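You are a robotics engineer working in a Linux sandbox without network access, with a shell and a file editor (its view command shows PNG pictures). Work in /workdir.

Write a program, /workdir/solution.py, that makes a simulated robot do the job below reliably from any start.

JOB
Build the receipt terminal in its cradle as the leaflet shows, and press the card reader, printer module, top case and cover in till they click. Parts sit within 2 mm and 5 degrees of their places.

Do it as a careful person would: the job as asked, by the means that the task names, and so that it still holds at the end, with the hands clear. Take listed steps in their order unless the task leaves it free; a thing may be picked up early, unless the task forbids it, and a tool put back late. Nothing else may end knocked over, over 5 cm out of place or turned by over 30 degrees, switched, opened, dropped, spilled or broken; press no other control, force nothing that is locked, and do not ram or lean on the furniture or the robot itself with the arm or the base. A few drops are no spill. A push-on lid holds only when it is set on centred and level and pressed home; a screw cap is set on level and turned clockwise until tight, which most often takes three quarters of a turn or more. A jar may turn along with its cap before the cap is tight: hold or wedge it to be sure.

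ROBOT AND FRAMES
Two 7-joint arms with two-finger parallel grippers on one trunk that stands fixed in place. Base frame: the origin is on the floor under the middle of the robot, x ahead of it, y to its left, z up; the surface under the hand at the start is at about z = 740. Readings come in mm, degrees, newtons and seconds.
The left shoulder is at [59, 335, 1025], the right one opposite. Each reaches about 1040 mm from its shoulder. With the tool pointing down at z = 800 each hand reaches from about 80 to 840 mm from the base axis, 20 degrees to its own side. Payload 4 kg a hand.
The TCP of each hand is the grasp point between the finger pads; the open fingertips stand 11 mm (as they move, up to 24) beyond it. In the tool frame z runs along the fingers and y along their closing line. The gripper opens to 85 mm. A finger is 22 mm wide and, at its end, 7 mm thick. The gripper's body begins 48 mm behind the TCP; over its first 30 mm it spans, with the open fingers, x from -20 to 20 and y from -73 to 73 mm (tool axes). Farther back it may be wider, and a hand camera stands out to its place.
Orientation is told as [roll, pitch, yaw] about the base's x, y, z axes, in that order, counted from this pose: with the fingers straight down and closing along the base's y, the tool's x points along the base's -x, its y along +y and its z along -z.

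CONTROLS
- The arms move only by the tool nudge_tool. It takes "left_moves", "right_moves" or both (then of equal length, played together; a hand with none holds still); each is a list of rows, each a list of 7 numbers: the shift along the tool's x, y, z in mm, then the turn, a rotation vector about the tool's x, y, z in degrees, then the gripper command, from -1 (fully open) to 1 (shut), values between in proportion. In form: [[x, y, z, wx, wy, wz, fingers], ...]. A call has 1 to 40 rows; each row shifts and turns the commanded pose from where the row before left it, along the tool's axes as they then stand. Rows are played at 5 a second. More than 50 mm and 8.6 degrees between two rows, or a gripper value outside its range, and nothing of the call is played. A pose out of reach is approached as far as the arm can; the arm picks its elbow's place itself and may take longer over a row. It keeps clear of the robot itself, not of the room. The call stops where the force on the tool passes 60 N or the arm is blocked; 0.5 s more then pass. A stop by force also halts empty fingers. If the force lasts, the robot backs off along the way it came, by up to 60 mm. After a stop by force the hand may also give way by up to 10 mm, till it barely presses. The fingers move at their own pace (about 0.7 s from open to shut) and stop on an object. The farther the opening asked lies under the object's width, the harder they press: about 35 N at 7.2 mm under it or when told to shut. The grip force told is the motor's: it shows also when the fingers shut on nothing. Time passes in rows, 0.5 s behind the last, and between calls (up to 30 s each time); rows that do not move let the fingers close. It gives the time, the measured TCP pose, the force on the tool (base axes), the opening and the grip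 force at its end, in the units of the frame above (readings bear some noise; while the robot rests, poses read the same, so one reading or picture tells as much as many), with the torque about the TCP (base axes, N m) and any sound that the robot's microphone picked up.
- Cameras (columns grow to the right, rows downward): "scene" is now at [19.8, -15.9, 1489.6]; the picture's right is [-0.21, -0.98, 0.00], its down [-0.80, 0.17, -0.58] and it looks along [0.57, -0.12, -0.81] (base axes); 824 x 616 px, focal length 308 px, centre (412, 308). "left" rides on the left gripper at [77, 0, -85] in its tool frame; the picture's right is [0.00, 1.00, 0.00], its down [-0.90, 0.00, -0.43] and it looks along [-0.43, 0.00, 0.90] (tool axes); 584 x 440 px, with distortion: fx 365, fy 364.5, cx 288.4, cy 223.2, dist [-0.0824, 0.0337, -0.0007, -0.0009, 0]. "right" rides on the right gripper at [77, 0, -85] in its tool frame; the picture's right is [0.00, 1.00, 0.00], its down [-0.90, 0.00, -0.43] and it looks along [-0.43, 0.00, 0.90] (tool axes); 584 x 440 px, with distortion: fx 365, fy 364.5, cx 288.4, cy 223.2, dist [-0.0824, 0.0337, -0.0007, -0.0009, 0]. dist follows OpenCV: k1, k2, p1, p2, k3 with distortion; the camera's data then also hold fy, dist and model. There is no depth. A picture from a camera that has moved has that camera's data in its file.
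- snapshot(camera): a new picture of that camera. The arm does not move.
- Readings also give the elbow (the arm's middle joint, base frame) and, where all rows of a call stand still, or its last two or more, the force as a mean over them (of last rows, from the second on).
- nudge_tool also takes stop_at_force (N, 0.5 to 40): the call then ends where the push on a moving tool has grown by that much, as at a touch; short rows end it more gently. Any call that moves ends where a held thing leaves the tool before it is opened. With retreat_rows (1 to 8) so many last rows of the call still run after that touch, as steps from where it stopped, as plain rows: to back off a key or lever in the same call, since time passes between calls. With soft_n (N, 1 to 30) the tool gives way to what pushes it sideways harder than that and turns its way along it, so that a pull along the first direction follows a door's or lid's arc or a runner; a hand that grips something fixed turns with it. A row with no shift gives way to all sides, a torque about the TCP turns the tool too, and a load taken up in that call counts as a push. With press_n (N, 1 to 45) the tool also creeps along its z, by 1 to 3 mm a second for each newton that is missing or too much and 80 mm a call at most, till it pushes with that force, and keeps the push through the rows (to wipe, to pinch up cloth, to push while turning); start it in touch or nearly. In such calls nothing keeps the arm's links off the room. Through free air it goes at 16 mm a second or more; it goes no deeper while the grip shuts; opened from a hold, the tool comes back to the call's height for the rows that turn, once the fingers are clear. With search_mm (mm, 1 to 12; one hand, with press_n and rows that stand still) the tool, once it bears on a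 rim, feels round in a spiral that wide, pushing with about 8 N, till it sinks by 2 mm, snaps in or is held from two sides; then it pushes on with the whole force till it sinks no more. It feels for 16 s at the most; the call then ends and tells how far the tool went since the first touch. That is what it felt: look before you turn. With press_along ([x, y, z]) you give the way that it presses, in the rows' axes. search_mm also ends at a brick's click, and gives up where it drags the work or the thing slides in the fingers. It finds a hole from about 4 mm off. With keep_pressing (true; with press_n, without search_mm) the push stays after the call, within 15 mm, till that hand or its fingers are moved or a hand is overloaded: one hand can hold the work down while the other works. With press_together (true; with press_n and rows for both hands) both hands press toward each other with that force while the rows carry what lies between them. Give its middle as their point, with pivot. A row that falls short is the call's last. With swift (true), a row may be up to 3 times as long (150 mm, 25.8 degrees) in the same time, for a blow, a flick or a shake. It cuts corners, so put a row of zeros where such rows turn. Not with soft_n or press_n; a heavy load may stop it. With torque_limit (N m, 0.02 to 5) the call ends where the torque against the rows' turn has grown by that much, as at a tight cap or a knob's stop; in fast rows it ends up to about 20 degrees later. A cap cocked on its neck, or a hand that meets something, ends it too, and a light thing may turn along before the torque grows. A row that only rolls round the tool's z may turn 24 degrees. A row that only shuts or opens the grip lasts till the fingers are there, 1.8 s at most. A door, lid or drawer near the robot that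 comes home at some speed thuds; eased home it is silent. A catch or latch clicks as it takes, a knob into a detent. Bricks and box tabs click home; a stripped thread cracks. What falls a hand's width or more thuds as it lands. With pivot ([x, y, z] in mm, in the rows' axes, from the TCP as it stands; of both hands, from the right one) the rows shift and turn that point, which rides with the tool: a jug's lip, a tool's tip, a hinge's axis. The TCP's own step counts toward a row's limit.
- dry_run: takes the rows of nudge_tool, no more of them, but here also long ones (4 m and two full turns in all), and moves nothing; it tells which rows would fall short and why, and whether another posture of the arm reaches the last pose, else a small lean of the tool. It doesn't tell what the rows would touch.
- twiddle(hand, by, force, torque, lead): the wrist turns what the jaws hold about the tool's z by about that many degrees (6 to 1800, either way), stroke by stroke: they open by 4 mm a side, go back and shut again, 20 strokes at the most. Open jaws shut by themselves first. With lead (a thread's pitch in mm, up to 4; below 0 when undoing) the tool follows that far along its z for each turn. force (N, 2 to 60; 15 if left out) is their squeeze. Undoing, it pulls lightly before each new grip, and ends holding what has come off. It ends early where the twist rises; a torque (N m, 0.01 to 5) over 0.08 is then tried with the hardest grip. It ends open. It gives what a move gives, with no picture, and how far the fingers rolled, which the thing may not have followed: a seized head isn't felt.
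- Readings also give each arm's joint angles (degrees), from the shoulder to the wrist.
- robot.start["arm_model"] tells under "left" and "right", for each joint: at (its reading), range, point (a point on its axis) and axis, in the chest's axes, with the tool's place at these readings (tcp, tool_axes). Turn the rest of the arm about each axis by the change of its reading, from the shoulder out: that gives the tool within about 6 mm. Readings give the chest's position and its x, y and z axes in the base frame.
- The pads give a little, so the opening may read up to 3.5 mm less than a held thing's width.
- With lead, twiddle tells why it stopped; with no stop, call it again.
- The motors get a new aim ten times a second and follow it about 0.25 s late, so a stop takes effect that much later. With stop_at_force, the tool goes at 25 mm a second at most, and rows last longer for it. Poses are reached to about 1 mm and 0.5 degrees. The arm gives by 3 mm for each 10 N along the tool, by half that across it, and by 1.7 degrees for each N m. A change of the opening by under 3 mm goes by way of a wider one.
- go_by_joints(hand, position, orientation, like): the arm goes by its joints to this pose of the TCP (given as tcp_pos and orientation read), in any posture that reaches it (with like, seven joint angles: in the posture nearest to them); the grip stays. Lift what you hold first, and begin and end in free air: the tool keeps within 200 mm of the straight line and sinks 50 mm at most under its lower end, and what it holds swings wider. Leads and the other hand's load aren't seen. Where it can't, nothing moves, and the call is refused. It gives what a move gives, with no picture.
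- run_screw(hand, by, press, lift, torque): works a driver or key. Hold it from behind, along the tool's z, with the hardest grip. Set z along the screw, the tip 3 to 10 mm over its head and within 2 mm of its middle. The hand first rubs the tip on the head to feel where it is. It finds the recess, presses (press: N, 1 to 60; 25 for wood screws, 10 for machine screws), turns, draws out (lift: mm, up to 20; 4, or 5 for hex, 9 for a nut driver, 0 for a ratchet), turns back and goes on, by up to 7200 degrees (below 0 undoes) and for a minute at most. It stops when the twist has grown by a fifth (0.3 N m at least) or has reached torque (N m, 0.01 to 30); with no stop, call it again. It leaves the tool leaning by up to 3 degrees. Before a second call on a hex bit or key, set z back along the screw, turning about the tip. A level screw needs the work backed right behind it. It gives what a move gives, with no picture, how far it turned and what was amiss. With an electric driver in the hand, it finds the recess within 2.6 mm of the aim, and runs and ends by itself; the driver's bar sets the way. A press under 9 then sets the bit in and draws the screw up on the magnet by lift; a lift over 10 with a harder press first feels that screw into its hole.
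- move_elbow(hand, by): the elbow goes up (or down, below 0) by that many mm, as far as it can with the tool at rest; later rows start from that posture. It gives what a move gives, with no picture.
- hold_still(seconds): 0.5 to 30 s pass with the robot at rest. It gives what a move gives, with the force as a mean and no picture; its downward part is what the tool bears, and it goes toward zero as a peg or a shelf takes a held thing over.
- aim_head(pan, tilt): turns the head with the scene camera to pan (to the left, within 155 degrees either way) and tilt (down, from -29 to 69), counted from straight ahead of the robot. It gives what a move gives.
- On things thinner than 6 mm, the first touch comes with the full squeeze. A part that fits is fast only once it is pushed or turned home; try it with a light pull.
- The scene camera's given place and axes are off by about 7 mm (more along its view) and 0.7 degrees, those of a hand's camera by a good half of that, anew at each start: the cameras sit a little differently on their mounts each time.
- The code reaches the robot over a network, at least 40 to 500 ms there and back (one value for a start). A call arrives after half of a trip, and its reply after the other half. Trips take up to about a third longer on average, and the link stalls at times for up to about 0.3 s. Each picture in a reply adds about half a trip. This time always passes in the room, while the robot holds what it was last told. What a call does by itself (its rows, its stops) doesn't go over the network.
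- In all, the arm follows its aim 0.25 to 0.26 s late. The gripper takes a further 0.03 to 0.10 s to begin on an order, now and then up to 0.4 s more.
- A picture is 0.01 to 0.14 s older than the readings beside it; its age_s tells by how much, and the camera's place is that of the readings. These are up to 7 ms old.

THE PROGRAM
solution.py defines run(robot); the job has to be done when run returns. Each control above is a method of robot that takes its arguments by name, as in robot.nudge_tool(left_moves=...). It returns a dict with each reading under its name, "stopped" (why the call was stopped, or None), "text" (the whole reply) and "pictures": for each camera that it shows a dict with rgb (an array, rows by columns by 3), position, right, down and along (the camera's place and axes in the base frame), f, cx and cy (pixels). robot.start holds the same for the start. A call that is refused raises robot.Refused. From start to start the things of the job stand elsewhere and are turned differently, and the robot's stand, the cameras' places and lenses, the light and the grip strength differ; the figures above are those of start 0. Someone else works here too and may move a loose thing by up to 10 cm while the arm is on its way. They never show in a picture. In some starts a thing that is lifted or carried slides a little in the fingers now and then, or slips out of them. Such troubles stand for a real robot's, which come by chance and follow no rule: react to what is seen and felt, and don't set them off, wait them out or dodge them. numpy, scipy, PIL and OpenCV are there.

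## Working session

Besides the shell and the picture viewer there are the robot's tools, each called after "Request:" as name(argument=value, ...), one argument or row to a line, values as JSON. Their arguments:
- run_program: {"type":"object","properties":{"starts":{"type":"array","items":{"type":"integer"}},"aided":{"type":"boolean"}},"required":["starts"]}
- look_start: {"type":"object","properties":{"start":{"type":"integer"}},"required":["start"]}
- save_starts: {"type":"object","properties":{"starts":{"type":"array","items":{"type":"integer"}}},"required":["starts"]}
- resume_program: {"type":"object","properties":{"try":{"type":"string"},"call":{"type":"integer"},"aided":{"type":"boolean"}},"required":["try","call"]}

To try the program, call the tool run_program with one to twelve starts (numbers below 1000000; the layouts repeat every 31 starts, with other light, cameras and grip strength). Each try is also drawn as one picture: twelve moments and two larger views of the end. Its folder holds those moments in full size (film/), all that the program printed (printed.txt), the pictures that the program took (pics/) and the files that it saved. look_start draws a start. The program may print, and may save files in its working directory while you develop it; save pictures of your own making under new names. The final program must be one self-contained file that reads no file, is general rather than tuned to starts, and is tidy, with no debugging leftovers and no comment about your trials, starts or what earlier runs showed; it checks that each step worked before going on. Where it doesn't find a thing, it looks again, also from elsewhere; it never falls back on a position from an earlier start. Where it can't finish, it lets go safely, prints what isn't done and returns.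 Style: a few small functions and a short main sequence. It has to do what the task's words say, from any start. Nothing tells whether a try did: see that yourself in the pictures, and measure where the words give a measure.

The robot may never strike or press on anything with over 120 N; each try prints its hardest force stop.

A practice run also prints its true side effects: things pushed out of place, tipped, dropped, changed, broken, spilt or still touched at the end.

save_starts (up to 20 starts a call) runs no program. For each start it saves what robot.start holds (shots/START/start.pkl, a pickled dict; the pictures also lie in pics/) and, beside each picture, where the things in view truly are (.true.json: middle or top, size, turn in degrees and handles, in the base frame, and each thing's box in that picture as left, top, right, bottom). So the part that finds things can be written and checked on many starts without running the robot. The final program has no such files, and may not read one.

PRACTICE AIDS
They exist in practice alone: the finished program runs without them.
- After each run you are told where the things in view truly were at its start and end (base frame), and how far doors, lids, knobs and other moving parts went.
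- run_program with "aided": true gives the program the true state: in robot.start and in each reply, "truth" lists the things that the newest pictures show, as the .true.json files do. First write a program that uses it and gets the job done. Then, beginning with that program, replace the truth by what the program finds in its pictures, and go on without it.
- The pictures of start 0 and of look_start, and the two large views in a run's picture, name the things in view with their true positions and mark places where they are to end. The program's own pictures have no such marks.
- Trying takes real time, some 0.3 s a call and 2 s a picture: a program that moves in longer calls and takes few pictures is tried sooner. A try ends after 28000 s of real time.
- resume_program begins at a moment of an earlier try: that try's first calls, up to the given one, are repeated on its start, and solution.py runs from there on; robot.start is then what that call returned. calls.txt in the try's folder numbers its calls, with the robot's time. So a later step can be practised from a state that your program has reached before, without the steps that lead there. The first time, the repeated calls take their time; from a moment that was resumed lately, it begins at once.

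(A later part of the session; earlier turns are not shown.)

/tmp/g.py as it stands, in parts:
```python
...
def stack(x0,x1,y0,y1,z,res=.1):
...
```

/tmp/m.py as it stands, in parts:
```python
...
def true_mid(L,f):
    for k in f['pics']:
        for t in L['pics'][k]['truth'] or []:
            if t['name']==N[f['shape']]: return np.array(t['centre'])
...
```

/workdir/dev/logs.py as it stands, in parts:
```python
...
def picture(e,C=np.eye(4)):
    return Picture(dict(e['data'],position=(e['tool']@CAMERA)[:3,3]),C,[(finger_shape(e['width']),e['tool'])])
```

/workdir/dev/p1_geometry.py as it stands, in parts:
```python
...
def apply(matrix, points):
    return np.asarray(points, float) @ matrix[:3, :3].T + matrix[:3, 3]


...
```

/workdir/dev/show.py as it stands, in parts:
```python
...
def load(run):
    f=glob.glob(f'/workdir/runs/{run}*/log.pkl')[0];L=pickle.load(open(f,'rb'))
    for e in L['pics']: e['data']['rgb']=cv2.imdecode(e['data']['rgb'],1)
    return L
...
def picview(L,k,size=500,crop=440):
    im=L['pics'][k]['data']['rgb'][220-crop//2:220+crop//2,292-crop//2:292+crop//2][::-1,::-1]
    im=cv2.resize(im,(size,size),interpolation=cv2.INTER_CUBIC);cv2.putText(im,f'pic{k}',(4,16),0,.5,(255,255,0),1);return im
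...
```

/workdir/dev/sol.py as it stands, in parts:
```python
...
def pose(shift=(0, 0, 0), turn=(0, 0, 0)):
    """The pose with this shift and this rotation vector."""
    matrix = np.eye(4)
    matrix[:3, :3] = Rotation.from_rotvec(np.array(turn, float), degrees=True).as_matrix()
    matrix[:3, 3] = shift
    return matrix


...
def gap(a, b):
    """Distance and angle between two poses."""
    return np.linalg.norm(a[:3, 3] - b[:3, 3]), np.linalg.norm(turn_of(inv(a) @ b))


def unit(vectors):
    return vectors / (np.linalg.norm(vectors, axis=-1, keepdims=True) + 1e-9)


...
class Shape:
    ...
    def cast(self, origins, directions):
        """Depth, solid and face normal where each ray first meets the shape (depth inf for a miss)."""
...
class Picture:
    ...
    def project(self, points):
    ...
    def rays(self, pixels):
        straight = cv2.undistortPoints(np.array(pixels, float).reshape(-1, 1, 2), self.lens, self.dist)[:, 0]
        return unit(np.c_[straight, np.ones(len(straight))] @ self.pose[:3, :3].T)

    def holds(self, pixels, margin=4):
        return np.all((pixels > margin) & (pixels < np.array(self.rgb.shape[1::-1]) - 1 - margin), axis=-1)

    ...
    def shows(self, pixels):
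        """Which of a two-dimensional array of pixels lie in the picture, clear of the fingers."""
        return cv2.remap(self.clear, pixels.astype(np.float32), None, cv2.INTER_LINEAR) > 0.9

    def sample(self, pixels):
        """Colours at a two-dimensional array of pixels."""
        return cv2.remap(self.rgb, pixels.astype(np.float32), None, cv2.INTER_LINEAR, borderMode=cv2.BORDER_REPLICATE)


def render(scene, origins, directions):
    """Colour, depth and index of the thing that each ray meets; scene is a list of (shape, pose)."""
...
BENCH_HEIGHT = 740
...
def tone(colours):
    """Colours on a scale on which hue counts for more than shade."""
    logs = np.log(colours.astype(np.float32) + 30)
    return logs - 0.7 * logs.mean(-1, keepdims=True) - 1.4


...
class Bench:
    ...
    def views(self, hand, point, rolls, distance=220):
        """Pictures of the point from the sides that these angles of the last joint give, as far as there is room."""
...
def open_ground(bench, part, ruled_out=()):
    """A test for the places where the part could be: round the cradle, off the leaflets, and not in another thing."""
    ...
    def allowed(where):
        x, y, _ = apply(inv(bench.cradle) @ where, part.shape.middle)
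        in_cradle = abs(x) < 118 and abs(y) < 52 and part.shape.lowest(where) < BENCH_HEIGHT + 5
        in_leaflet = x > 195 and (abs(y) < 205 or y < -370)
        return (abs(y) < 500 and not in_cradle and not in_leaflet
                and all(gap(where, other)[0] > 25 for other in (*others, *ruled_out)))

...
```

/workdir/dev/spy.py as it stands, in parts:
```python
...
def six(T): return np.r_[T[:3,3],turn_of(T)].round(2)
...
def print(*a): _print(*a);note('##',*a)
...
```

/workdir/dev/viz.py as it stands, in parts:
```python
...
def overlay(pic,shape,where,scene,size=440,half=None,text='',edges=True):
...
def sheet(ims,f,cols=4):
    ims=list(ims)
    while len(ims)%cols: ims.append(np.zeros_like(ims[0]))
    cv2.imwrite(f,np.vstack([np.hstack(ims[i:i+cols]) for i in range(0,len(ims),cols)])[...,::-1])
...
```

```bash
cd /workdir; cat dev/p6_handle.py; cat dev/spy.py dev/drop.py
```

```text
# ---------------------------------------------------------------- handling

class Load:
    """A part in a hand; held is its pose in the tool's axes."""

    def __init__(self, bench, part, plan):
        self.bench, self.part, self.hand, self.grip = bench, part, plan.hand, plan.grip
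        pictures, scene = [self.hand.look()], bench.scene(part.shape)
        self.check_width()
        spread = 1.5 * ON_PLANE if part.lies_flat() else 3 * FREE
        where, support = fit(pictures, part.shape, part.where, scene, spread)
        if support < 0.38 or gap(where, part.where)[0] > 2.7 * spread[0]:
            raise Trouble(f"the {part.name} does not lie in the fingers as it should")
        self.held = inv(self.hand.tool) @ where
        self.bias = inv(fit(pictures, part.shape, where, scene, FREE)[0]) @ where

    def check_width(self):
        if not self.hand.holds_something() or abs(self.hand.width - self.grip.width) > 4:
            raise Trouble(f"the {self.part.name} is not in the fingers")

    def where(self):
        return self.hand.tool @ self.held

    def tool_for(self, where):
        return where @ inv(self.held)

    def recheck(self):
        """Look whether the part has slid in the fingers; tells whether it can be made out."""
        pictures, shape, scene = [self.hand.look()], self.part.shape, self.bench.scene(self.part.shape)
        where = self.where()
        fits = (fit(pictures, shape, where, scene, spread) for spread in (FREE, (4, 4, 4, 6, 6, 2)))
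        seen, support = max(fits, key=lambda result: result[1] - 0.01 * gap(result[0], where)[0])
        seen = seen @ self.bias
        note("in hand", six(inv(where) @ seen), round(support, 2))
        if support < 0.35:
            return False
        shift, turn = gap(seen, where)
        if where[2, 3] - seen[2, 3] > 1.2 or shift > 2.6 or turn > 3.2:
            where = seen
        self.held = inv(self.hand.tool) @ fit(pictures, shape, where, scene, 0.7 * ON_PLANE)[0]
        return True

    def carry(self, goal, stop, spare=0):
        """Lift the part over the other things and bring it down to this height over the goal."""
        shape, height = self.part.shape, self.bench.carry_height(self.part) + spare
        self.hand.move(raised(self.hand.aim, max(height - shape.lowest(self.where()), 0)), step=15)
        self.bench.travel(self.hand, self.tool_for(raised(goal, max(height - shape.lowest(goal), stop))))
        self.check_width()
        self.hand.creep(self.tool_for(raised(goal, stop)), force=4, step=4)

    def release(self, away):
        """Open the fingers a little and leave in this direction."""
        self.part.where, self.hand.load = self.where(), None
        self.hand.grip(self.hand.width + 6)
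        self.hand.move(pose(45 * np.array(away)) @ self.hand.aim, step=8)


def pick(bench, part, plan):
    """Look at the part from straight above, go down on it with care and take it."""
    hand, grip, shape, scene = plan.hand, plan.grip, part.shape, bench.scene(part.shape)
    lift = bench.carry_height(part) - shape.lowest(part.where) + min(tilt_of(part.where), 30)
    hand.opening = min(grip.width + 24, 85)
    part.missed.append(grip)
    bench.travel(hand, raised(part.where @ plan.tool, lift))
    spread, spare = (3 * ON_PLANE, 6) if part.lies_flat() else (0.7 * FREE, 25)
    where, support = fit([hand.look()], shape, part.where, scene, spread)
    if support < 0.4:
        raise Trouble(f"the {part.name} is not where it was")
    part.where, grasp = where, where @ plan.tool
    play = max((10, 7, 4), key=lambda play: min(clearance(grasp, grip.width + play, scene[1:]), play / 2 - 3))
    hand.opening = min(grip.width + play, 85)
    start = where @ pose(np.multiply(grip.up, ((shape.corners - grip.tips) @ grip.up).max() + spare)) @ plan.tool
    hand.move(start, step=20)
    if play < 10:
        hand.trim(start, 0.6)
    hand.creep(grasp, 6)
    if hand.tool[2, 3] > grasp[2, 3] + 2.5:
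        raise Trouble(f"the fingers met something at the {part.name}")
    hand.trim(grasp, 0.9)
    hand.grip(grip.width - 7.5)
    hand.load = Load(bench, part, plan)
    part.missed.pop()
    return hand.load


def put_down(load, place, spare=0):
    """Set the part down on the bench; spare is extra room under it on the way."""
    spare += min(tilt_of(load.where()) + tilt_of(place), 90) / 3
    load.carry(place, 14 + spare, spare)
    if load.recheck():
        load.hand.creep(load.tool_for(raised(place, 10)), force=3, step=3)
    load.hand.creep(load.tool_for(raised(place, -5)), force=2, step=1.5)
    load.release(-load.hand.tool[:3, 2])
    load.part.where = level_pose(load.part, load.part.where)


def lower_in(load, seat):
    """Lower the part to its landing; where it catches, line it up anew, and then try a little to each side."""
    hand, part, height = load.hand, load.part, load.part.entry + 2
    snaps = part.press and part.shape is not READER
    load.carry(seat @ part.landing, height + 3)
    rings = [(r * np.cos(a), r * np.sin(a)) for r in (1, 2) for a in np.radians((180, 0, 90, 270)) + np.pi / 4 * (r - 1)]
    for x, y in [(0, 0), (0, 0), *rings]:
        load.check_width()
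        if not load.recheck():
            raise Trouble(f"the {part.name} cannot be made out in the fingers")
        landing = flat(x, y, 0) @ seat @ part.landing
        hand.trim(load.tool_for(flat(part.slant * min(height / 16, 1), 0, height) @ landing), 0.45)
        hand.creep(load.tool_for(raised(landing, 1 if snaps else -2.5)), force=4, step=1)
        short = load.where()[2, 3] - landing[2, 3]
        note("lowered", part.name, np.round((x, y), 1), six(inv(seat @ part.landing) @ load.where()), hand.clicked)
        if hand.clicked or hand.holds_something() and short < (2.5 if snaps else 1.8):
            return
        height = short + 2.5
        hand.move(raised(hand.tool, 3), step=5)
    raise Trouble(f"the {part.name} catches on its way in")


def push_till_click(hand):
    for depth in (6, 14):
        if not hand.clicked:
            hand.push(depth)
            note("pushed", six(hand.tool), hand.clicked)


def seat_part(load, seat):
    lower_in(load, seat)
    if load.part.press and load.part.shape is not READER:
        push_till_click(load.hand)
    load.release((0, 0, 1))


def press_home(bench, part, plan):
    """Press on the part with the shut fingertips until it clicks."""
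    hand = plan.hand
    touch = plan.goal @ flat(part.press[0], 0, part.press[1]) @ pose(turn=turn_of(plan.tool)) @ flat(0, 0, -tip_reach(0))
    hand.opening = 0
    bench.travel(hand, raised(touch, 45))
    hand.move(raised(touch, 18), step=10)
    hand.creep(raised(touch, -3), force=3, step=1.5)
    note("fingertips", six(inv(touch) @ hand.tool), hand.clicked)
    push_till_click(hand)
    hand.move(raised(hand.aim, 45), step=10)


def nearest_seat(bench, part):
    return min(bench.seats(part), key=lambda seat: gap(seat, part.where)[1])


def near_seat(bench, part, above):
    """Whether the part lies in its place, or up to so much over it."""
    offset = inv(nearest_seat(bench, part)) @ part.where
    x, y, z = apply(offset, part.shape.middle) - part.shape.middle
    return np.hypot(x, y) < 2 + above / 5 and -2 < z < 2 + above and np.linalg.norm(turn_of(offset)) < 4 + 2 * above


def inspect(bench, hand, part):
    """Measure the case anew, and tell whether the part sits in its place."""
    part.where = nearest_seat(bench, part)
    pictures = bench.views(hand, apply(part.where, (0, 0, part.shape.top)), (20, 140), 230)
    case, support = fit(pictures, CASE, bench.case, bench.scene(CASE), 0.6 * ON_PLANE)
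    if support > 0.4 and gap(case, bench.cradle)[0] < 2.5:
        bench.case = case
    seat = nearest_seat(bench, part)
    part.where, support = fit(pictures, part.shape, seat, bench.scene(part.shape), 1.5 * FREE)
    note("inspect", part.name, six(inv(seat) @ part.where), round(support, 2), "case", six(inv(bench.cradle) @ bench.case))
    return support > 0.4 and near_seat(bench, part, 0)


def free_hands(bench):
    """Leave both hands empty and above the things; what one still carries is set down on a free spot."""
    for hand in bench.hands:
        hand.settle()
        load, hand.aim = hand.load, hand.tool
        if load and hand.holds_something():
            spare = 0 if abs(hand.width - load.grip.width) < 2 and load.recheck() else 50
            place = min(free_places(bench, load.part), key=lambda place: gap(place, load.where())[1] / 10
                        + awkwardness(hand, load.grip, load.tool_for(place), 60, []))
            put_down(load, place, spare)
        elif load:
            load.part.where, hand.load = load.where(), None
        if hand.holds_something():
            hand.grip(hand.width + 10)
        if hand.aim[2, 3] < 840:
            hand.move(raised(hand.aim, 850 - hand.aim[2, 3]), step=10)


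def confirm_last(bench, hand):
    """After a mishap, see that the loose part put in last still sits, and put it back if not."""
    bench.shaken = False
    for part in [part for part in bench.parts if part.seated][-1:]:
        if not part.press and not inspect(bench, hand, part):
            part.seated = False
            install(bench, part)


def attempt(bench, part):
    """One try at getting the part from where it is to its place, or to a spot from which that will go."""
    locate(bench, part)
    if part.doubts < 2 and near_seat(bench, part, 4 if part.press else 0) or part.press and bench.clicked():
        plan = seating_plan(bench, part, nearest_seat(bench, part))
        note("## in place", part.name)
    else:
        plan, part.doubts = choose_plan(bench, part), 0
        note("## plan", part.name, plan.hand.side, round(plan.cost), "Grip", np.round(plan.grip.tips, 1), plan.grip.axis, lean_of(part.where @ plan.tool).round(), lean_of(plan.goal @ plan.tool).round(), "seat" if plan.seats else six(plan.goal))
        if plan.seats and bench.shaken:
            confirm_last(bench, plan.hand)
        load = pick(bench, part, plan)
        if not plan.seats:
            put_down(load, plan.goal)
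            return False
        seat_part(load, plan.goal)
    part.doubts += 1
    if part.press and not bench.clicked():
        press_home(bench, part, plan)
    in_place = inspect(bench, plan.hand, part)
    if not (bench.clicked() if part.press else in_place):
        raise Trouble(f"the {part.name} does not sit in its place")
    return True


def install(bench, part):
    """Get the part into its place, starting afresh after each thing that goes wrong."""
    for hand in bench.hands:
        hand.clicked = False
    for count in range(12):
        try:
            if count:
                free_hands(bench)
            part.seated = attempt(bench, part)
        except Trouble as trouble:
            print(f"Starting again: {trouble}.")
            bench.shaken = True
        if part.seated:
            return
    raise Stuck(f"the {part.name} did not go in")


def run(robot):
    bench = Bench(robot)
    try:
        get_bearings(bench)
        for part in bench.parts:
            install(bench, part)
        print("The terminal is built.")
    except (Stuck, Trouble, robot.Refused) as trouble:
        print(f"Stopped: {trouble}. Not done: {', '.join(part.name for part in bench.parts if not part.seated)}.")
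    try:
        free_hands(bench)
        for hand in bench.hands:
            hand.park()
    except (Trouble, robot.Refused) as trouble:
        print(f"The hands are not parked: {trouble}.")


# ======== development harness
import pickle, time, traceback
np.set_printoptions(suppress=True, linewidth=220)
TRUE={'green battery':'battery','main board':'board','keypad':'keypad','display':'display','small paper roll':'roll','card reader':'reader','terminal printer module':'printer','top case':'top case','printer cover':'cover','bottom case':'cradle'}
NAMES={id(v):k for k,v in list(globals().items()) if isinstance(v,Shape)}
LOG=dict(calls=[],pics=[],fits=[],truth={},first={});TR=[]
def six(T): return np.r_[T[:3,3],turn_of(T)].round(2)
def tpose(t): return flat(*t['centre'][:2],740 if t['name']=='bottom case' else t['foot_top_z'][0],t.get('yaw',0)+90)
def note(*a): TR.append(' '.join(str(x) for x in a))
_print=print
def print(*a): _print(*a);note('##',*a)
class Spy:
    def __init__(s,r): s.r=r;s.start=r.start;s.Refused=r.Refused;s.n=0;s.side='left';s.see(r.start)
    def see(s,r):
        for t in r.get('truth') or []:
            if t['name'] in TRUE: LOG['truth'][TRUE[t['name']]]=t;LOG['first'].setdefault(TRUE[t['name']],t)
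    def __getattr__(s,name):
        def call(**k):
            r=getattr(s.r,name)(**k);s.n+=1;s.see(r)
            s.side='left' if 'left_moves' in k else 'right' if 'right_moves' in k else k.get('hand',s.side)
            d=s.side;o={a:b for a,b in k.items() if not a.endswith('_moves')}
            if name=='snapshot': s.truth=r.get('truth')
            elif name!='hold_still' or k['seconds']!=0.5:
                st=r.get('stopped') or ''
                note(s.n,d[0],len(k.get(d+'_moves',[])) or name,*[f'{a[:6]}={b}' for a,b in o.items()],*r.get(d+'_tcp_pos',[]),'|',*r.get(d+'_orientation',[]),'F',*r.get(d+'_force',[]),'w',r.get(d+'_grip_width'),'FORCE' if 'as was asked' in st else st,r.get('heard',''))
                if 'press_n' in k or name=='dry_run': note('   ',[l for l in r['text'].split('\n') if not l.startswith(('left','right','chest','head','t:'))])
            s.last=r;LOG['calls'].append((name,k,{a:b for a,b in r.items() if a not in('pictures','text','truth')}))
            return r
        return call
_look=Hand.look
def look(h):
    p=_look(h);p.no=len(LOG['pics']);d=h.robot.last['pictures'][h.side]
    LOG['pics'].append(dict(side=h.side,data=dict(d,rgb=cv2.imencode('.png',d['rgb'])[1]),tool=h.tool,width=h.width,C=h.correction,call=h.robot.n,truth=h.robot.truth,force=h.reply.get(h.side+'_mean force')))
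    note(h.robot.n,'pic',p.no,h.side,h.tool[:3,3].round(1),'F',h.reply.get(h.side+'_mean force'));return p
Hand.look=look
_fit=fit
def fit(pictures,shape,where,scene,spread,*a,**k):
    W,s=_fit(pictures,shape,where,scene,spread,*a,**k);picture=pictures[0]
    if not QUIET:
        LOG['fits'].append(dict(pic=picture.no,shape=NAMES[id(shape)],start=where,where=W,support=s,spread=spread,scene=[(NAMES[id(a)],b) for a,b in scene]))
        note('   fit',len(LOG['fits'])-1,'pic',picture.no,NAMES[id(shape)],six(inv(where)@W),'s',round(s,2))
    return W,s
QUIET=[]
def quiet(name):
    f=globals().get(name)
    def g(*a,**k):
        QUIET.append(1)
        try: return f(*a,**k)
        finally: QUIET.pop()
    if f: globals()[name]=g
quiet('calibrate');quiet('detect');quiet('detect_askew')
_askew=detect_askew
def detect_askew(pictures,shape,scene,allowed):
    t=time.time();W,m=_askew(pictures,shape,scene,allowed)
    note('   askewno',len(LOG.get('askew',[])),'pics',pictures[0].no)
    LOG.setdefault('askew',[]).append(dict(pics=[p.no for p in pictures],shape=NAMES[id(shape)],scene=[(NAMES[id(a)],b) for a,b in scene],where=W,merit=m,time=time.time()-t))
    return W,m
main=run
def run(robot):
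    try: main(Spy(robot))
    except Exception: print(traceback.format_exc()[-900:])
    pickle.dump(LOG,open('log.pkl','wb'));open('trace.txt','w').write('\n'.join(TR)+'\n')


# ======== development: let each part fall once, near its seat
_carry=Load.carry;DROPPED=set();RNG=None
def carry(load,goal,stop,spare=0):
    global RNG
    part,hand=load.part,load.hand
    RNG=RNG or np.random.default_rng(int(abs(hand.tool[0,3])*1000)%9973)
    if part.name not in DROPPED and goal[2,3]>745:
        DROPPED.add(part.name);h=load.bench.carry_height(part)
        hand.move(raised(hand.aim,max(h-load.where()[2,3],0)),step=15)
        a=RNG.uniform(0,2*np.pi);u=np.array([np.cos(a)*.5,np.sin(a),0]);r=RNG.uniform(0,45)
        at=pose(u*r)@raised(goal,h-goal[2,3])@pose(turn=(RNG.normal(0,3),RNG.normal(0,3),RNG.normal(0,r/2)))
        if not hand.reaches(load.tool_for(at)): at=pose(u*r*.3)@raised(goal,h-goal[2,3])
        load.bench.travel(hand,load.tool_for(at))
        hand.grip(hand.width+7);hand.opening=hand.width
        note('## DROP',part.name,round(r));raise Trouble('dropped on purpose')
    return _carry(load,goal,stop,spare)
Load.carry=carry
```

```bash
cd /workdir; cat /tmp/t.py; echo ------; cat /tmp/m.py; echo -----; cat /tmp/o.py; echo ----; cat dev/logs.py dev/ed.py dev/sum.sh dev/show.py; ls runs
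```

```text
import sys,os; os.environ['OMP_NUM_THREADS']='1';os.environ['OPENBLAS_NUM_THREADS']='1';sys.path.insert(0,'/workdir/dev')
from show import *
from multiprocessing import Pool
cv2.setNumThreads(1)
def one(a):
    r,k=a;L=load(r);f=L['askew'][k];scene=[(getattr(sol,a),b) for a,b in f['scene']];sh=getattr(sol,f['shape'])
    P=[picture(L['pics'][k],L['pics'][k]['C']) for k in f['pics']];t=time.time()
    others=[b for a,b in f['scene'][3:] if a!='BOARD_REST' and np.linalg.norm((b[:2,3]-f['scene'][1][1][:2,3])/(110,45))>1]
    class B: cradle=f['scene'][1][1];parts=[]
    class Q: shape=sh
    W,m=detect_askew(P,sh,scene,open_ground(B,Q,others))
    if W is None: return f'{r} {k} none',[]
    import m as M;tm=M.true_mid(L,f)
    txt=f"{r} {k} {f['shape']} mid {apply(W,sh.middle).round(1)} true {tm} up {W[2,:3].round(2)} m {m:.2f} was {f['merit']:.2f} {time.time()-t:.0f}s"
    return txt,[overlay(p,sh,W,scene,250,None,f'{r[-7:]} {k} {m:.2f}',True) for p in P]
A=[(a.split(':')[0],int(k)) for a in sys.argv[1:] for k in a.split(':')[1].split(',')];ims=[]
for txt,im in Pool(2).imap(one,A): print(txt);ims+=im and im+[im[0]*0]*(4-len(im))
sheet(ims,'/workdir/v/a.png',8)
------
import sys,os; os.environ['OMP_NUM_THREADS']='1';os.environ['OPENBLAS_NUM_THREADS']='1';sys.path.insert(0,'/workdir/dev')
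from show import *
N={'READER':'card reader','BATTERY':'green battery','BOARD':'main board','PRINTER':'terminal printer module','KEYPAD':'keypad','DISPLAY':'display','TOP_CASE':'top case','ROLL':'small paper roll','COVER':'printer cover'}
def true_mid(L,f):
    for k in f['pics']:
        for t in L['pics'][k]['truth'] or []:
            if t['name']==N[f['shape']]: return np.array(t['centre'])
def parts(picture,shape,where,scene):
    spans, up = list(np.linspace(shape.low - 7, shape.high + 7, 40).T), np.abs(where[2, :3]).argmax()
    spans[up] = shape.top if tilt_of(where) < 45 else shape.middle[up]
    pixels = picture.project(apply(where, np.stack(np.meshgrid(*spans), -1).reshape(-1, 3)))
    pixels = pixels[picture.shows(pixels[None])[0]]
    if len(pixels)<300: return [np.nan]*2
    (own, depth, _), (rest, behind, _) = (render(things, picture.pose[:3, 3], picture.rays(pixels)) for things in ([(shape, where)], scene))
    tones = map(tone, (picture.sample(pixels[None])[0], np.where((depth < behind)[:, None], own, rest), rest))
    seen, drawn, without = (unit((a - a.mean(0)).ravel()) for a in tones)
    return seen@drawn,seen@without
if __name__=='__main__':
  for r in sys.argv[1:]:
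    L=load(r);last=None
    for k,f in enumerate(L.get('askew',[])):
        if f['where'] is None: continue
        scene=[(getattr(sol,a),b) for a,b in f['scene']];sh=getattr(sol,f['shape']);P=[picture(L['pics'][k],L['pics'][k]['C']) for k in f['pics']]
        t=true_mid(L,f);m=apply(f['where'],sh.middle);d=np.linalg.norm(m-t) if t is not None else 999
        if last is not None and np.linalg.norm(last-m)<4: continue
        last=m;a=np.nanmean([parts(p,sh,f['where'],scene) for p in P],0);s=fit(P,sh,f['where'],scene,.3*FREE)[1]
        print(r[-4:],k,f['shape'][:5],'TRUE ' if d<7 else 'false',f"tilt {tilt_of(f['where']):.0f} m {f['merit']:.2f} drawn {a[0]:.2f} null {a[1]:.2f} sup {s:.2f}")
-----
import sys; sys.path.insert(0,'/workdir/dev')
from show import *
ims=[]
for a in sys.argv[1:]:
    r,k=a.split(':');L=load(r);f=L['askew'][int(k)];scene=[(getattr(sol,a),b) for a,b in f['scene']];sh=getattr(sol,f['shape']);P=[picture(L['pics'][k],L['pics'][k]['C']) for k in f['pics']]
    W,m=measure(P,sh,[f['where']],scene,FREE);print(m,six(W))
    for p in P: p.rgb=255*(p.rgb/255)**.6
    ims+=[overlay(p,sh,W,scene,480,None,'',True) for p in P]
sheet(ims,'/workdir/v/a.png',4)
----
from viz import *
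import time,glob
TRUE={'green battery':'battery','main board':'board','keypad':'keypad','display':'display','small paper roll':'roll','card reader':'reader','terminal printer module':'printer','top case':'top case','printer cover':'cover','bottom case':'cradle'}
SH=dict(cradle=CRADLE,reader=READER,battery=BATTERY,board=BOARD,printer=PRINTER,keypad=KEYPAD,display=DISPLAY,roll=ROLL,cover=COVER);SH['top case']=TOP_CASE
def tpose(t):
    z=740 if t['name']=='bottom case' else t['foot_top_z'][0]
    return flat(*t['centre'][:2],z,t['yaw']+90)
def picture(e,C=np.eye(4)):
    return Picture(dict(e['data'],position=(e['tool']@CAMERA)[:3,3]),C,[(finger_shape(e['width']),e['tool'])])
import glob
def sub(f, old, new):
    s=open(f).read(); assert s.count(old)==1,(f,old,s.count(old)); open(f,'w').write(s.replace(old,new))
def between(f,a,b,new):
    s=open(f).read(); i=s.index(a); j=s.index(b,i) if b else len(s); open(f,'w').write(s[:i]+new+s[j:])
p1,p2,p3,p4,p5,p6=[glob.glob(f'/workdir/dev/p{k}_*.py')[0] for k in range(1,7)]
#!/bin/bash
# compact per-part summary of a run
for d in /workdir/runs/$1*; do echo "== $(basename $d)"; python - $d <<'P'
import sys,re
out=''
for l in open(sys.argv[1]+'/trace.txt'):
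    l=re.sub(r'\[ +','[',re.sub(r' +',' ',l.strip()));n=[float(x) for m in re.findall(r'\[([^\]]*)\]',l) for x in m.split()] if not l[:1].isdigit() and not l.startswith('##') else []
    f=lambda *k:','.join(f'{n[i]:.1f}' for i in k)
    if l.startswith('## plan'): w=l.split(' Grip')[0].split();out+=f"\n{w[2][:5]} {w[-2][0]}{w[-1]} {'' if l.endswith('seat') else 'STAGE'+l.split('Grip')[1]}"
    elif l.startswith('## Starting again: dropped on'): pass
    elif l.startswith('##'): out+='\n  '+l
    elif l.startswith('in hand') and (max(map(abs,n[:3]))>.7 or max(map(abs,n[3:]))>1.2 or float(l.split()[-1])<.5): out+=f' SLID({f(0,1,2,3,4,5)} s{l.split()[-1]})'
    elif l.startswith('askewno'): out+=f" #{l.split()[1]}p{l.split()[3]}"
    elif l.startswith('askew'): out+=f" ASKEW({f(0,1,2,3,4,5) if n else ''} m{l.split()[-1]})"
    elif l.startswith('level'): out+=f' lv{l.split()[-1]}'
    elif l.startswith('lowered'): out+=f' L({f(2,3,4)})'+'!'*l.endswith('True')
    elif l.startswith(('pushed','fingertips')): out+=(f' F({f(2)})' if l[0]=='f' else ' P')+'!'*l.endswith('True')
    elif l.startswith('inspect'): out+=f" I({f(0,1,2)} t{max(map(abs,n[3:6])):.1f} s{l.split('] ')[1].split()[0]} c{f(6,7)})"
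    elif l.startswith('spotted') and float(l.split()[-1])<.62 or l.startswith('close') and .45<float(l.split()[-1])<.65: out+='\n  '+l
print(out)
P
done
import sys; sys.path.insert(0,'/workdir/dev')
from logs import *
import sol
def load(run):
    f=glob.glob(f'/workdir/runs/{run}*/log.pkl')[0];L=pickle.load(open(f,'rb'))
    for e in L['pics']: e['data']['rgb']=cv2.imdecode(e['data']['rgb'],1)
    return L
def fitview(L,k,size=500,edges=True,half=None):
    f=L['fits'][k];e=L['pics'][f['pic']];p=picture(e,e['C'])
    return overlay(p,getattr(sol,f['shape']),f['where'],[(getattr(sol,a),b) for a,b in f['scene']],size,half,f"fit{k} pic{f['pic']} s{f['support']:.2f}",edges)
def picview(L,k,size=500,crop=440):
    im=L['pics'][k]['data']['rgb'][220-crop//2:220+crop//2,292-crop//2:292+crop//2][::-1,::-1]
    im=cv2.resize(im,(size,size),interpolation=cv2.INTER_CUBIC);cv2.putText(im,f'pic{k}',(4,16),0,.5,(255,255,0),1);return im
if __name__=='__main__':
    L=load(sys.argv[1]);ims=[]
    for a in sys.argv[2:]:
        ims.append(fitview(L,int(a[1:])) if a[0]=='f' else fitview(L,int(a[1:]),edges=False) if a[0]=='g' else picview(L,int(a[1:]),crop=440 if a[0]=='p' else 300))
    sheet(ims,'/workdir/v/a.png',min(4,len(ims)) if len(ims)!=6 else 3)
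003_start0
004_start0
005_start18
006_start18
007_start10
007_start6
008_start11
009_start11
010_start11
010_start18
010_start9
011_start36
011_start42
011_start59
012_start36
012_start37
012_start42
013_start31
013_start32
013_start33
013_start35
013_start41
013_start44
013_start51
013_start55
014_start11
014_start6
015_start11
015_start18
015_start6
015_start9
016_start18
017_start20
018_start20
```

```bash
cd /workdir; cat > /tmp/pp.py <<'E'
import sys; sys.path.insert(0,'/workdir/dev')
from show import *
ims=[]
for a in sys.argv[1:]:
    r,k=a.split(':');L=load(r);f=L['askew'][int(k)]
    for k in f['pics']:
        ims.append(picview(L,k,400,330))
    ims+=[ims[0]*0]*(4-len(f['pics']))
sheet(ims,'/workdir/v/a.png',4)
E
python /tmp/pp.py 015_start6:3 015_start18:6 015_start9:0
```

```text
(no output)
```

View /workdir/v/a.png

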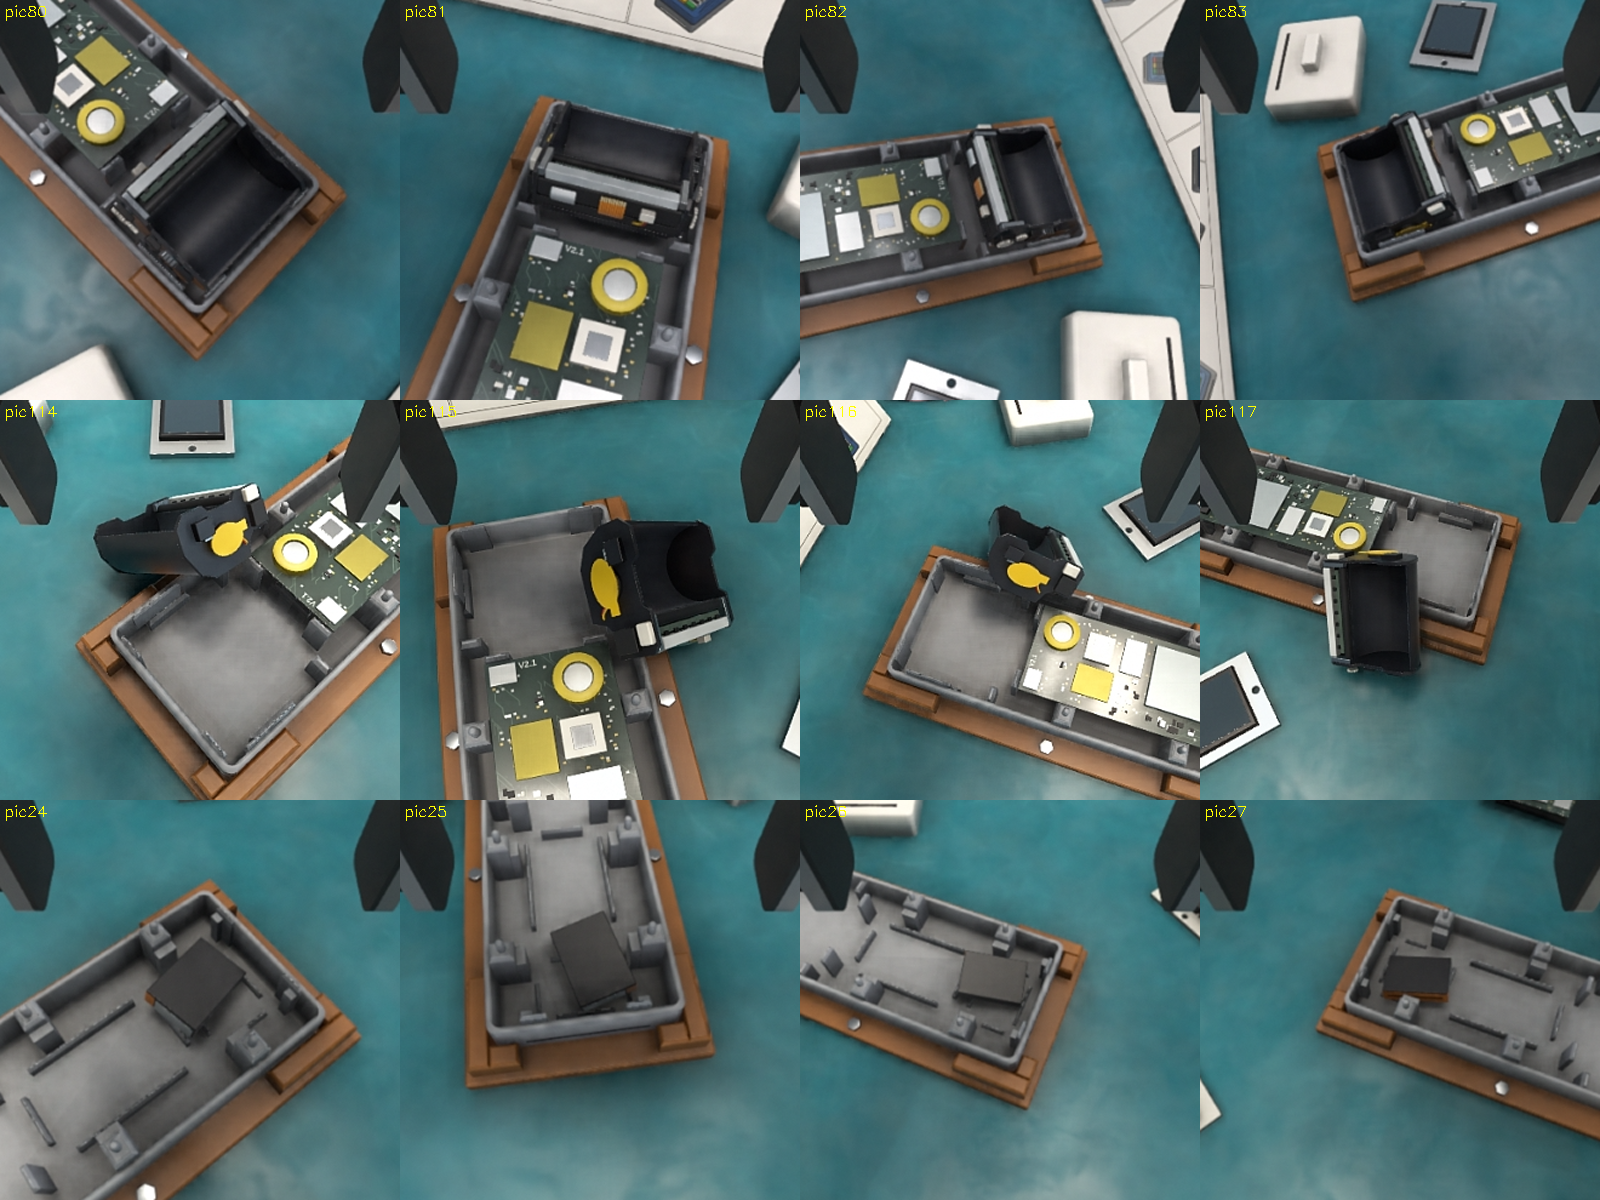

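```bash
cd /workdir; cat dev/viz.py | head -60; cat > /tmp/cases.py <<'E'
import sys; sys.path.insert(0,'/workdir/dev');sys.path.insert(0,'/tmp')
from show import *
import m as M
cases=[]
for r in ['014_start11','014_start6','015_start11','015_start18','015_start6','015_start9','013_start31','013_start51','013_start32','013_start33','013_start35','013_start41','013_start44','013_start55']:
    L=load(r);last=[]
    for k,f in enumerate(L.get('askew',[])):
        t=M.true_mid(L,f);es=[L['pics'][j] for j in f['pics']]
        P=[picture(e,e['C']) for e in es]
        vis=t is not None and sum(p.holds(p.project(t),30) for p in P)
        key=(f['shape'],None if t is None else tuple((t/4).round()),vis)
        if key in last: continue
        last.append(key)
        print(r,k,f['shape'],t,vis,len(P),round(f['merit'],2),None if f['where'] is None else apply(f['where'],getattr(sol,f['shape']).middle).round())
        cases.append(dict(name=f'{r[1:3]}.{r[9:]}:{k}',f=f,es=[{a:b for a,b in e.items() if a!='truth'} for e in es],t=t,vis=vis))
pickle.dump(cases,open('/workdir/dev/askew_cases.pkl','wb'))
E
python /tmp/cases.py
```

```text
import sys; sys.path.insert(0,'/workdir/dev')
from sol import *
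import pickle
def overlay(pic,shape,where,scene,size=440,half=None,text='',edges=True):
    c=pic.project(apply(where,shape.corners)); mid=(c.min(0)+c.max(0))/2
    half=half or max((c.max(0)-c.min(0)).max()/2+12,30)
    half=min(half,300); k=size/(2*half)
    M=np.array([[-k,0,size/2+k*mid[0]],[0,-k,size/2+k*mid[1]]])
    im=cv2.warpAffine(pic.rgb,M,(size,size),flags=cv2.INTER_CUBIC).clip(0,255).astype(np.uint8)
    e=find_edges(pic,shape,where,scene,4) if edges else None
    if e is not None:
        f,s=e.nearest_peak(np.zeros(len(e.points)),1.0)
        for p,ok in zip(e.pixels@M[:,:2].T+M[:,2],(s>.25)&(abs(f)<1.2)):
            cv2.circle(im,(int(p[0]*16),int(p[1]*16)),18,(0,255,0) if ok else (255,0,255),-1,cv2.LINE_AA,4)
    for i,t in enumerate(text.split('\n')):
        cv2.putText(im,t,(4,16+16*i),0,.5,(0,0,0),3);cv2.putText(im,t,(4,16+16*i),0,.5,(255,255,0),1)
    return im
def sheet(ims,f,cols=4):
    ims=list(ims)
    while len(ims)%cols: ims.append(np.zeros_like(ims[0]))
    cv2.imwrite(f,np.vstack([np.hstack(ims[i:i+cols]) for i in range(0,len(ims),cols)])[...,::-1])
def mount(side): return np.array([[0,-.9026,-.4305,77],[1,0,0,0],[0,-.4305,.9026,-85],[0,0,0,1]])
def six(T): return np.r_[T[:3,3],turn_of(T)].round(2)
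np.set_printoptions(suppress=True,linewidth=200)
014_start11 0 READER [561.  72. 763.] 4 4 0.84 [561.  72. 764.]
014_start11 1 BATTERY [578.  62. 773.] 4 4 0.49 [490. -77. 736.]
014_start11 2 BATTERY [578.  62. 773.] 1 4 0.45 [500. 288. 747.]
014_start11 4 BATTERY [578.  62. 773.] 0 4 0.41 [703. 328. 739.]
014_start6 0 READER [617.  60. 757.] 4 4 0.82 [617.  60. 758.]
014_start6 6 READER [609.  41. 768.] 4 4 0.76 [609.  41. 769.]
014_start6 7 READER [611.  40. 768.] 4 4 0.78 [610.  40. 769.]
015_start11 0 READER [535.  49. 776.] 4 4 0.72 [489.  98. 744.]
015_start18 0 READER [550. -43. 761.] 4 4 0.87 [550. -42. 762.]
015_start18 1 BATTERY [570. -40. 764.] 4 4 0.84 [570. -40. 765.]
015_start18 2 BATTERY [376.  -9. 749.] 3 4 0.46 [494. -63. 744.]
015_start18 3 BOARD [567. -39. 775.] 4 4 0.74 [567. -39. 776.]
015_start18 4 BOARD [571. -40. 775.] 1 4 0.12 [475. -48. 804.]
015_start18 5 BOARD [571. -40. 775.] 4 4 0.73 [571. -40. 776.]
015_start18 6 PRINTER [640. -96. 776.] 4 4 0.53 [639. -94. 773.]
015_start18 7 KEYPAD [526. -50. 786.] 4 4 0.84 [526. -50. 786.]
015_start18 8 DISPLAY [ 630. -170.  745.] 4 4 0.89 [ 630. -170.  745.]
015_start18 9 DISPLAY [ 629. -171.  745.] 4 4 0.67 [515. -70. 744.]
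015_start18 10 DISPLAY [ 629. -171.  745.] 3 4 0.58 [519. -38. 779.]
015_start18 11 DISPLAY [ 629. -171.  745.] 0 4 0.7 [330.   3. 749.]
015_start6 0 READER [643.  41. 769.] 4 4 0.77 [642.  28. 769.]
015_start6 1 BATTERY [673.  60. 764.] 4 4 0.82 [672.  60. 764.]
015_start6 2 BOARD [656.  67. 780.] 4 4 0.78 [655.  67. 781.]
015_start6 3 PRINTER [763.  60. 770.] 4 4 0.55 [767.  59. 774.]
015_start6 4 KEYPAD [623.  59. 786.] 4 4 0.81 [623.  59. 786.]
015_start6 5 DISPLAY [585. -37. 745.] 4 4 0.85 [584. -37. 745.]
015_start6 6 DISPLAY [690.  66. 784.] 4 4 0.81 [690.  66. 785.]
015_start6 7 DISPLAY [465.  -2. 745.] 4 4 0.83 [465.  -2. 745.]
015_start6 8 DISPLAY [494.   4. 745.] 4 4 0.85 [494.   3. 745.]
015_start6 9 TOP_CASE [657.  49. 791.] 4 4 0.82 [657.  49. 791.]
015_start6 10 TOP_CASE [445. -20. 756.] 1 4 0.0 None
015_start6 11 ROLL [772.  61. 783.] 4 4 0.91 [771.  61. 783.]
015_start6 12 ROLL [773.  63. 784.] 4 4 0.89 [772.  63. 785.]
015_start9 0 READER [524. -97. 761.] 4 4 0.66 [489. -52. 744.]
```

```bash
cd /workdir; cat > /tmp/search.py <<'E'
from sol import *
SIGHTS = Rotation.random(200, random_state=0).as_matrix()
def fib(n):
    z=1-(2*np.arange(n)+1)/n;a=np.arange(n)*2.39996
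    return np.c_[np.sqrt(1-z*z)*np.cos(a),np.sqrt(1-z*z)*np.sin(a),z]
SIGHTS=fib(300)
SIG=0.12;NP=120
@functools.cache
def aspects(shape):
    """For each line of sight: points spread over what shows of the shape, their solids, and the area that shows."""
    radius, result = np.linalg.norm(shape.size) / 2, []
    plane = np.stack(np.meshgrid(*[np.linspace(-radius, radius, 36)] * 2), -1).reshape(-1, 2)
    for sight in SIGHTS:
        across = unit(np.cross(sight, (0.3, 0.5, 0.8)))
        origins = shape.middle + radius * sight + plane @ (across, np.cross(sight, across))
        depth, solid, _ = shape.cast(origins, np.tile(-sight, (len(origins), 1)))
        hits = np.flatnonzero(depth < np.inf)
        some = np.resize(np.random.default_rng(0).permutation(hits), NP)
        result.append((origins[some] - depth[some, None] * sight - shape.middle, solid[some], len(hits) / len(plane)))
    return [np.array(column) for column in zip(*result)]


class Clues:
    """How much better each of the shape's colours explains the pixels of the pictures than the known scene does."""

    def __init__(self, pictures, shape, scene):
        self.shape, self.views = shape, []
        for picture in pictures:
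            pixels = np.stack(np.meshgrid(*(np.arange(0, size, 2) for size in picture.rgb.shape[1::-1])), -1)
            colour, depth, _ = render(scene, picture.pose[:3, 3], picture.rays(pixels))
            seen, drawn = picture.sample(pixels), colour.reshape(*pixels.shape[:2], 3)
            seen = tone(seen * np.median(drawn.sum(2) / (seen.sum(2) + 1)))
            misfit = [np.log1p(np.sum((seen - tone(colour)) ** 2, 2) / SIG ** 2) for colour in (drawn, *shape.colours * 0.9)]
            gains = (misfit[0] - misfit[1:]) * picture.shows(pixels)
            gains[:, [0, -1]] = gains[:, :, [0, -1]] = 0
            self.views.append((picture, gains, depth.reshape(pixels.shape[:2])))

    def at(self, picture, gains, points):
        column, row = np.moveaxis(np.clip(picture.project(points) / 2 + 0.5, 0, np.array(gains.shape[:0:-1]) - 1).astype(int), -1, 0)
        return row, column

    def score(self, middles, turns):
        points, solids, areas = aspects(self.shape)
        total = 0
        for picture, gains, depth in self.views:
            eye = picture.pose[:3, 3]
            sight = (np.einsum("nij,ni->nj", turns, eye - middles) @ SIGHTS.T).argmax(1)
            world = points[sight] @ turns.transpose(0, 2, 1) + middles[:, None]
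            row, column = self.at(picture, gains, world)
            in_front = np.linalg.norm(world - eye, axis=2) < depth[row, column] + 3
            total = total + areas[sight] * np.mean(gains[solids[sight], row, column] * in_front, 1)
        return total

    def heat(self, points):
        size = int(np.median(self.shape.size) / 2) | 1
        values=[]
        for picture, gains, depth in self.views:
            row, column = self.at(picture, gains, points)
            values.append(cv2.blur(gains.max(0), (size, size))[row, column])
        return np.mean(values,0)


def rough_poses(pictures, shape, scene, allowed):
    clues, random = Clues(pictures, shape, scene), np.random.default_rng(0)
    centre = apply(pictures[0].pose, (0, 0, 220))
    middles = random.uniform((*centre[:2] - 160, BENCH_HEIGHT), (*centre[:2] + 160, BENCH_HEIGHT + 85), (200000, 3))
    middles = middles[np.argsort(-clues.heat(middles))[:4000]]
    middles = np.tile(middles,(4,1))
    turns = Rotation.random(len(middles), random_state=0).as_matrix()
    scores = np.concatenate([clues.score(m,t) for m,t in zip(np.split(middles,8),np.split(turns,8))])
    for count, scatter in ((300,1),(200,1),(150,0.7),(100,0.7),(80,0.5),(60,0.4),(50,0.3),(40,0.2),(40,0.15)):
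        best = np.argsort(-scores)[:count]
        n=12
        shifts, twists = random.standard_normal((2, count, n, 3)) * scatter * (np.arange(n) > 0)[:, None]
        middles = (middles[best, None] + 5 * shifts).reshape(-1, 3)
        turns = Rotation.from_rotvec(20 * twists.reshape(-1, 3), degrees=True).as_matrix() @ turns[best].repeat(n, 0)
        scores = clues.score(middles, turns)
        best = scores.reshape(count, n).argmax(1) + n * np.arange(count)
        middles, turns, scores = middles[best], turns[best], scores[best]
    poses = []
    for k in np.argsort(-scores):
        where = pose(middles[k], Rotation.from_matrix(turns[k]).as_rotvec(degrees=True)) @ pose(-shape.middle)
        if allowed(where) and all(gap(where, other)[0] > 5 or gap(where, other)[1] > 15 for other, _ in poses):
            poses.append((where, scores[k]))
    return poses
E
cat > /tmp/ts.py <<'E'
import sys,os; os.environ['OMP_NUM_THREADS']='1';os.environ['OPENBLAS_NUM_THREADS']='1';sys.path.insert(0,'/workdir/dev');sys.path.insert(0,'/tmp')
from show import *
from multiprocessing import Pool
import search
cv2.setNumThreads(1)
C=pickle.load(open('/workdir/dev/askew_cases.pkl','rb'))
def one(c):
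    f=c['f'];scene=[(getattr(sol,a),b) for a,b in f['scene']];sh=getattr(sol,f['shape'])
    P=[picture(e,e['C']) for e in c['es']];t=time.time()
    others=[b for a,b in f['scene'][3:] if a!='BOARD_REST' and np.linalg.norm((b[:2,3]-f['scene'][1][1][:2,3])/(110,45))>1]
    class B: cradle=f['scene'][1][1];parts=[]
    class Q: shape=sh
    R=search.rough_poses(P,sh,scene,open_ground(B,Q,others))
    if not R: return c['name']+' none',P[0].rgb[:200,:200].astype(np.uint8)*0
    d=[np.linalg.norm(apply(W,sh.middle)-c['t']) for W,_ in R]
    a=[gap(W,f['where'])[1] if f['where'] is not None else 0 for W,_ in R]
    txt=f"{c['name']} {f['shape'][:5]} vis{c['vis']} n{len(R)} {time.time()-t:.0f}s "+' '.join(f'{s:.2f}/{x:.0f}/{y:.0f}' for (_,s),x,y in list(zip(R,d,a))[:5])
    return txt,overlay(P[1],sh,R[0][0],scene,200,None,c['name'],True)
sel=[c for c in C if c['vis']>=3 and (len(sys.argv)<2 or c['name'] in sys.argv[1:])];ims=[]
for txt,im in Pool(2).imap(one,sel): print(txt,flush=True);ims.append(im)
sheet(ims,'/workdir/v/a.png',8)
E
python /tmp/ts.py
```

```text
14.11:0 READE vis4 n4 9s 1.36/3/3 1.06/5/24 0.87/4/35 0.85/4/36
14.11:1 BATTE vis4 n6 9s 0.76/3/106 0.69/2/111 0.58/5/108 0.53/7/116 0.46/3/117
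14.6:0 READE vis4 n2 10s 1.08/4/16 0.99/4/8
14.6:6 READE vis4 n29 10s 1.68/33/169 1.63/36/139 1.58/32/70 1.56/31/178 1.54/30/172
14.6:7 READE vis4 n21 8s 1.83/35/137 1.83/30/164 1.81/34/146 1.77/34/162 1.77/36/140
15.11:0 READE vis4 n7 7s 1.41/3/130 1.12/2/125 1.10/9/142 1.04/7/156 0.95/8/125
15.18:0 READE vis4 n3 6s 1.14/2/7 0.05/198/25 0.04/181/149
15.18:1 BATTE vis4 n6 7s 1.20/1/177 1.11/2/3 0.99/1/179 0.99/5/16 0.78/6/176
15.18:2 BATTE vis3 n39 6s 0.64/20/164 0.55/35/130 0.49/36/126 0.44/27/166 0.42/47/102
15.18:3 BOARD vis4 n13 7s 0.95/2/6 0.86/4/11 0.86/2/18 0.80/8/6 0.77/6/10
15.18:5 BOARD vis4 n12 8s 0.97/2/6 0.94/7/6 0.88/3/12 0.87/4/7 0.75/6/11
15.18:6 PRINT vis4 n23 9s 2.81/12/167 2.71/24/155 2.68/13/160 2.68/14/154 2.67/12/168
15.18:7 KEYPA vis4 n14 7s 1.63/1/6 1.45/8/12 1.41/6/12 1.35/7/17 1.16/6/22
15.18:8 DISPL vis4 n4 5s 3.47/1/176 3.40/0/4 2.89/6/180 2.86/4/176
15.18:9 DISPL vis4 n15 8s 1.88/2/179 1.84/3/176 1.76/3/177 1.69/7/45 1.68/3/43
15.18:10 DISPL vis3 n9 6s 2.23/2/177 2.17/4/179 2.14/1/174 2.01/5/177 2.01/5/172
15.6:0 READE vis4 n10 5s 1.58/10/176 1.54/15/179 1.47/11/174 1.41/10/168 1.29/7/180
15.6:1 BATTE vis4 n6 6s 1.33/2/4 1.26/3/177 1.20/3/180 1.05/3/15 0.99/4/178
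15.6:2 BOARD vis4 n13 6s 1.04/0/9 0.90/6/15 0.86/7/11 0.81/11/33 0.80/1/17
15.6:3 none
15.6:4 KEYPA vis4 n20 7s 1.35/1/5 1.10/4/13 1.06/6/22 0.99/5/23 0.91/14/20
15.6:5 DISPL vis4 n3 4s 3.12/1/180 2.97/1/5 2.74/5/180
15.6:6 DISPL vis4 n5 8s 2.51/2/4 2.45/2/176 2.18/5/6 2.09/7/10 2.02/3/178
15.6:7 DISPL vis4 n2 4s 3.34/2/2 3.15/1/180
15.6:8 DISPL vis4 n4 5s 3.67/2/4 3.54/2/179 3.19/2/12 3.02/5/176
15.6:9 none
15.6:11 none
15.6:12 none
15.9:0 none
```

```bash
cd /workdir; cat > /tmp/dbg.py <<'E'
import sys,os; sys.path.insert(0,'/workdir/dev');sys.path.insert(0,'/tmp')
from show import *
import search
C=pickle.load(open('/workdir/dev/askew_cases.pkl','rb'));ims=[]
for c in C:
  if c['name'] in sys.argv[1:]:
    f=c['f'];scene=[(getattr(sol,a),b) for a,b in f['scene']];sh=getattr(sol,f['shape'])
    P=[picture(e,e['C']) for e in c['es']]
    R=search.rough_poses(P,sh,scene,lambda w:True)
    print(c['name'],c['t'],[(apply(W,sh.middle).round(),round(s,2)) for W,s in R[:3]],[a for a,b in f['scene']], six(f['scene'][1][1]))
    cl=search.Clues(P,sh,scene)
    for p,g,d in cl.views:
        ims.append(cv2.resize(np.repeat((128+50*g.max(0)).clip(0,255).astype(np.uint8)[::-1,::-1,None],3,2),(400,300)))
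sheet(ims,'/workdir/v/a.png',4)
E
python /tmp/dbg.py 15.6:3 15.6:11 15.9:0 14.6:6
```

```text
14.6:6 [609.  41. 768.] [(array([603.,   8., 769.]), np.float64(1.68)), (array([602.,   6., 766.]), np.float64(1.63)), (array([585.,  21., 776.]), np.float64(1.58))] ['BENCH', 'NEST', 'CASE', 'BOARD_REST', 'BATTERY', 'BOARD', 'PRINTER', 'KEYPAD', 'DISPLAY', 'TOP_CASE', 'ROLL', 'COVER'] [694.45  60.17 740.     0.     0.     0.09]
15.6:3 [763.  60. 770.] [(array([912.,  92., 730.]), np.float64(0.54)), (array([913.,  88., 739.]), np.float64(0.48)), (array([926.,  50., 771.]), np.float64(0.48))] ['BENCH', 'NEST', 'CASE', 'BOARD_REST', 'READER', 'BATTERY', 'BOARD', 'KEYPAD', 'DISPLAY', 'TOP_CASE', 'ROLL', 'COVER'] [694.53  60.08 740.     0.     0.     0.1 ]
15.6:11 [772.  61. 783.] [(array([907.,  99., 759.]), np.float64(3.86)), (array([910., 100., 756.]), np.float64(3.86)), (array([910.,  96., 754.]), np.float64(3.84))] ['BENCH', 'NEST', 'CASE', 'BOARD_REST', 'READER', 'BATTERY', 'BOARD', 'PRINTER', 'KEYPAD', 'DISPLAY', 'TOP_CASE', 'COVER'] [694.53  60.08 740.     0.     0.     0.1 ]
15.9:0 [524. -97. 761.] [(array([522., -95., 747.]), np.float64(1.11)), (array([520., -93., 756.]), np.float64(1.05)), (array([519., -90., 746.]), np.float64(1.04))] ['BENCH', 'NEST', 'CASE', 'BOARD_REST', 'BATTERY', 'BOARD', 'PRINTER', 'KEYPAD', 'DISPLAY', 'TOP_CASE', 'ROLL', 'COVER'] [594.91 -89.81 740.     0.     0.    -0.09]
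```

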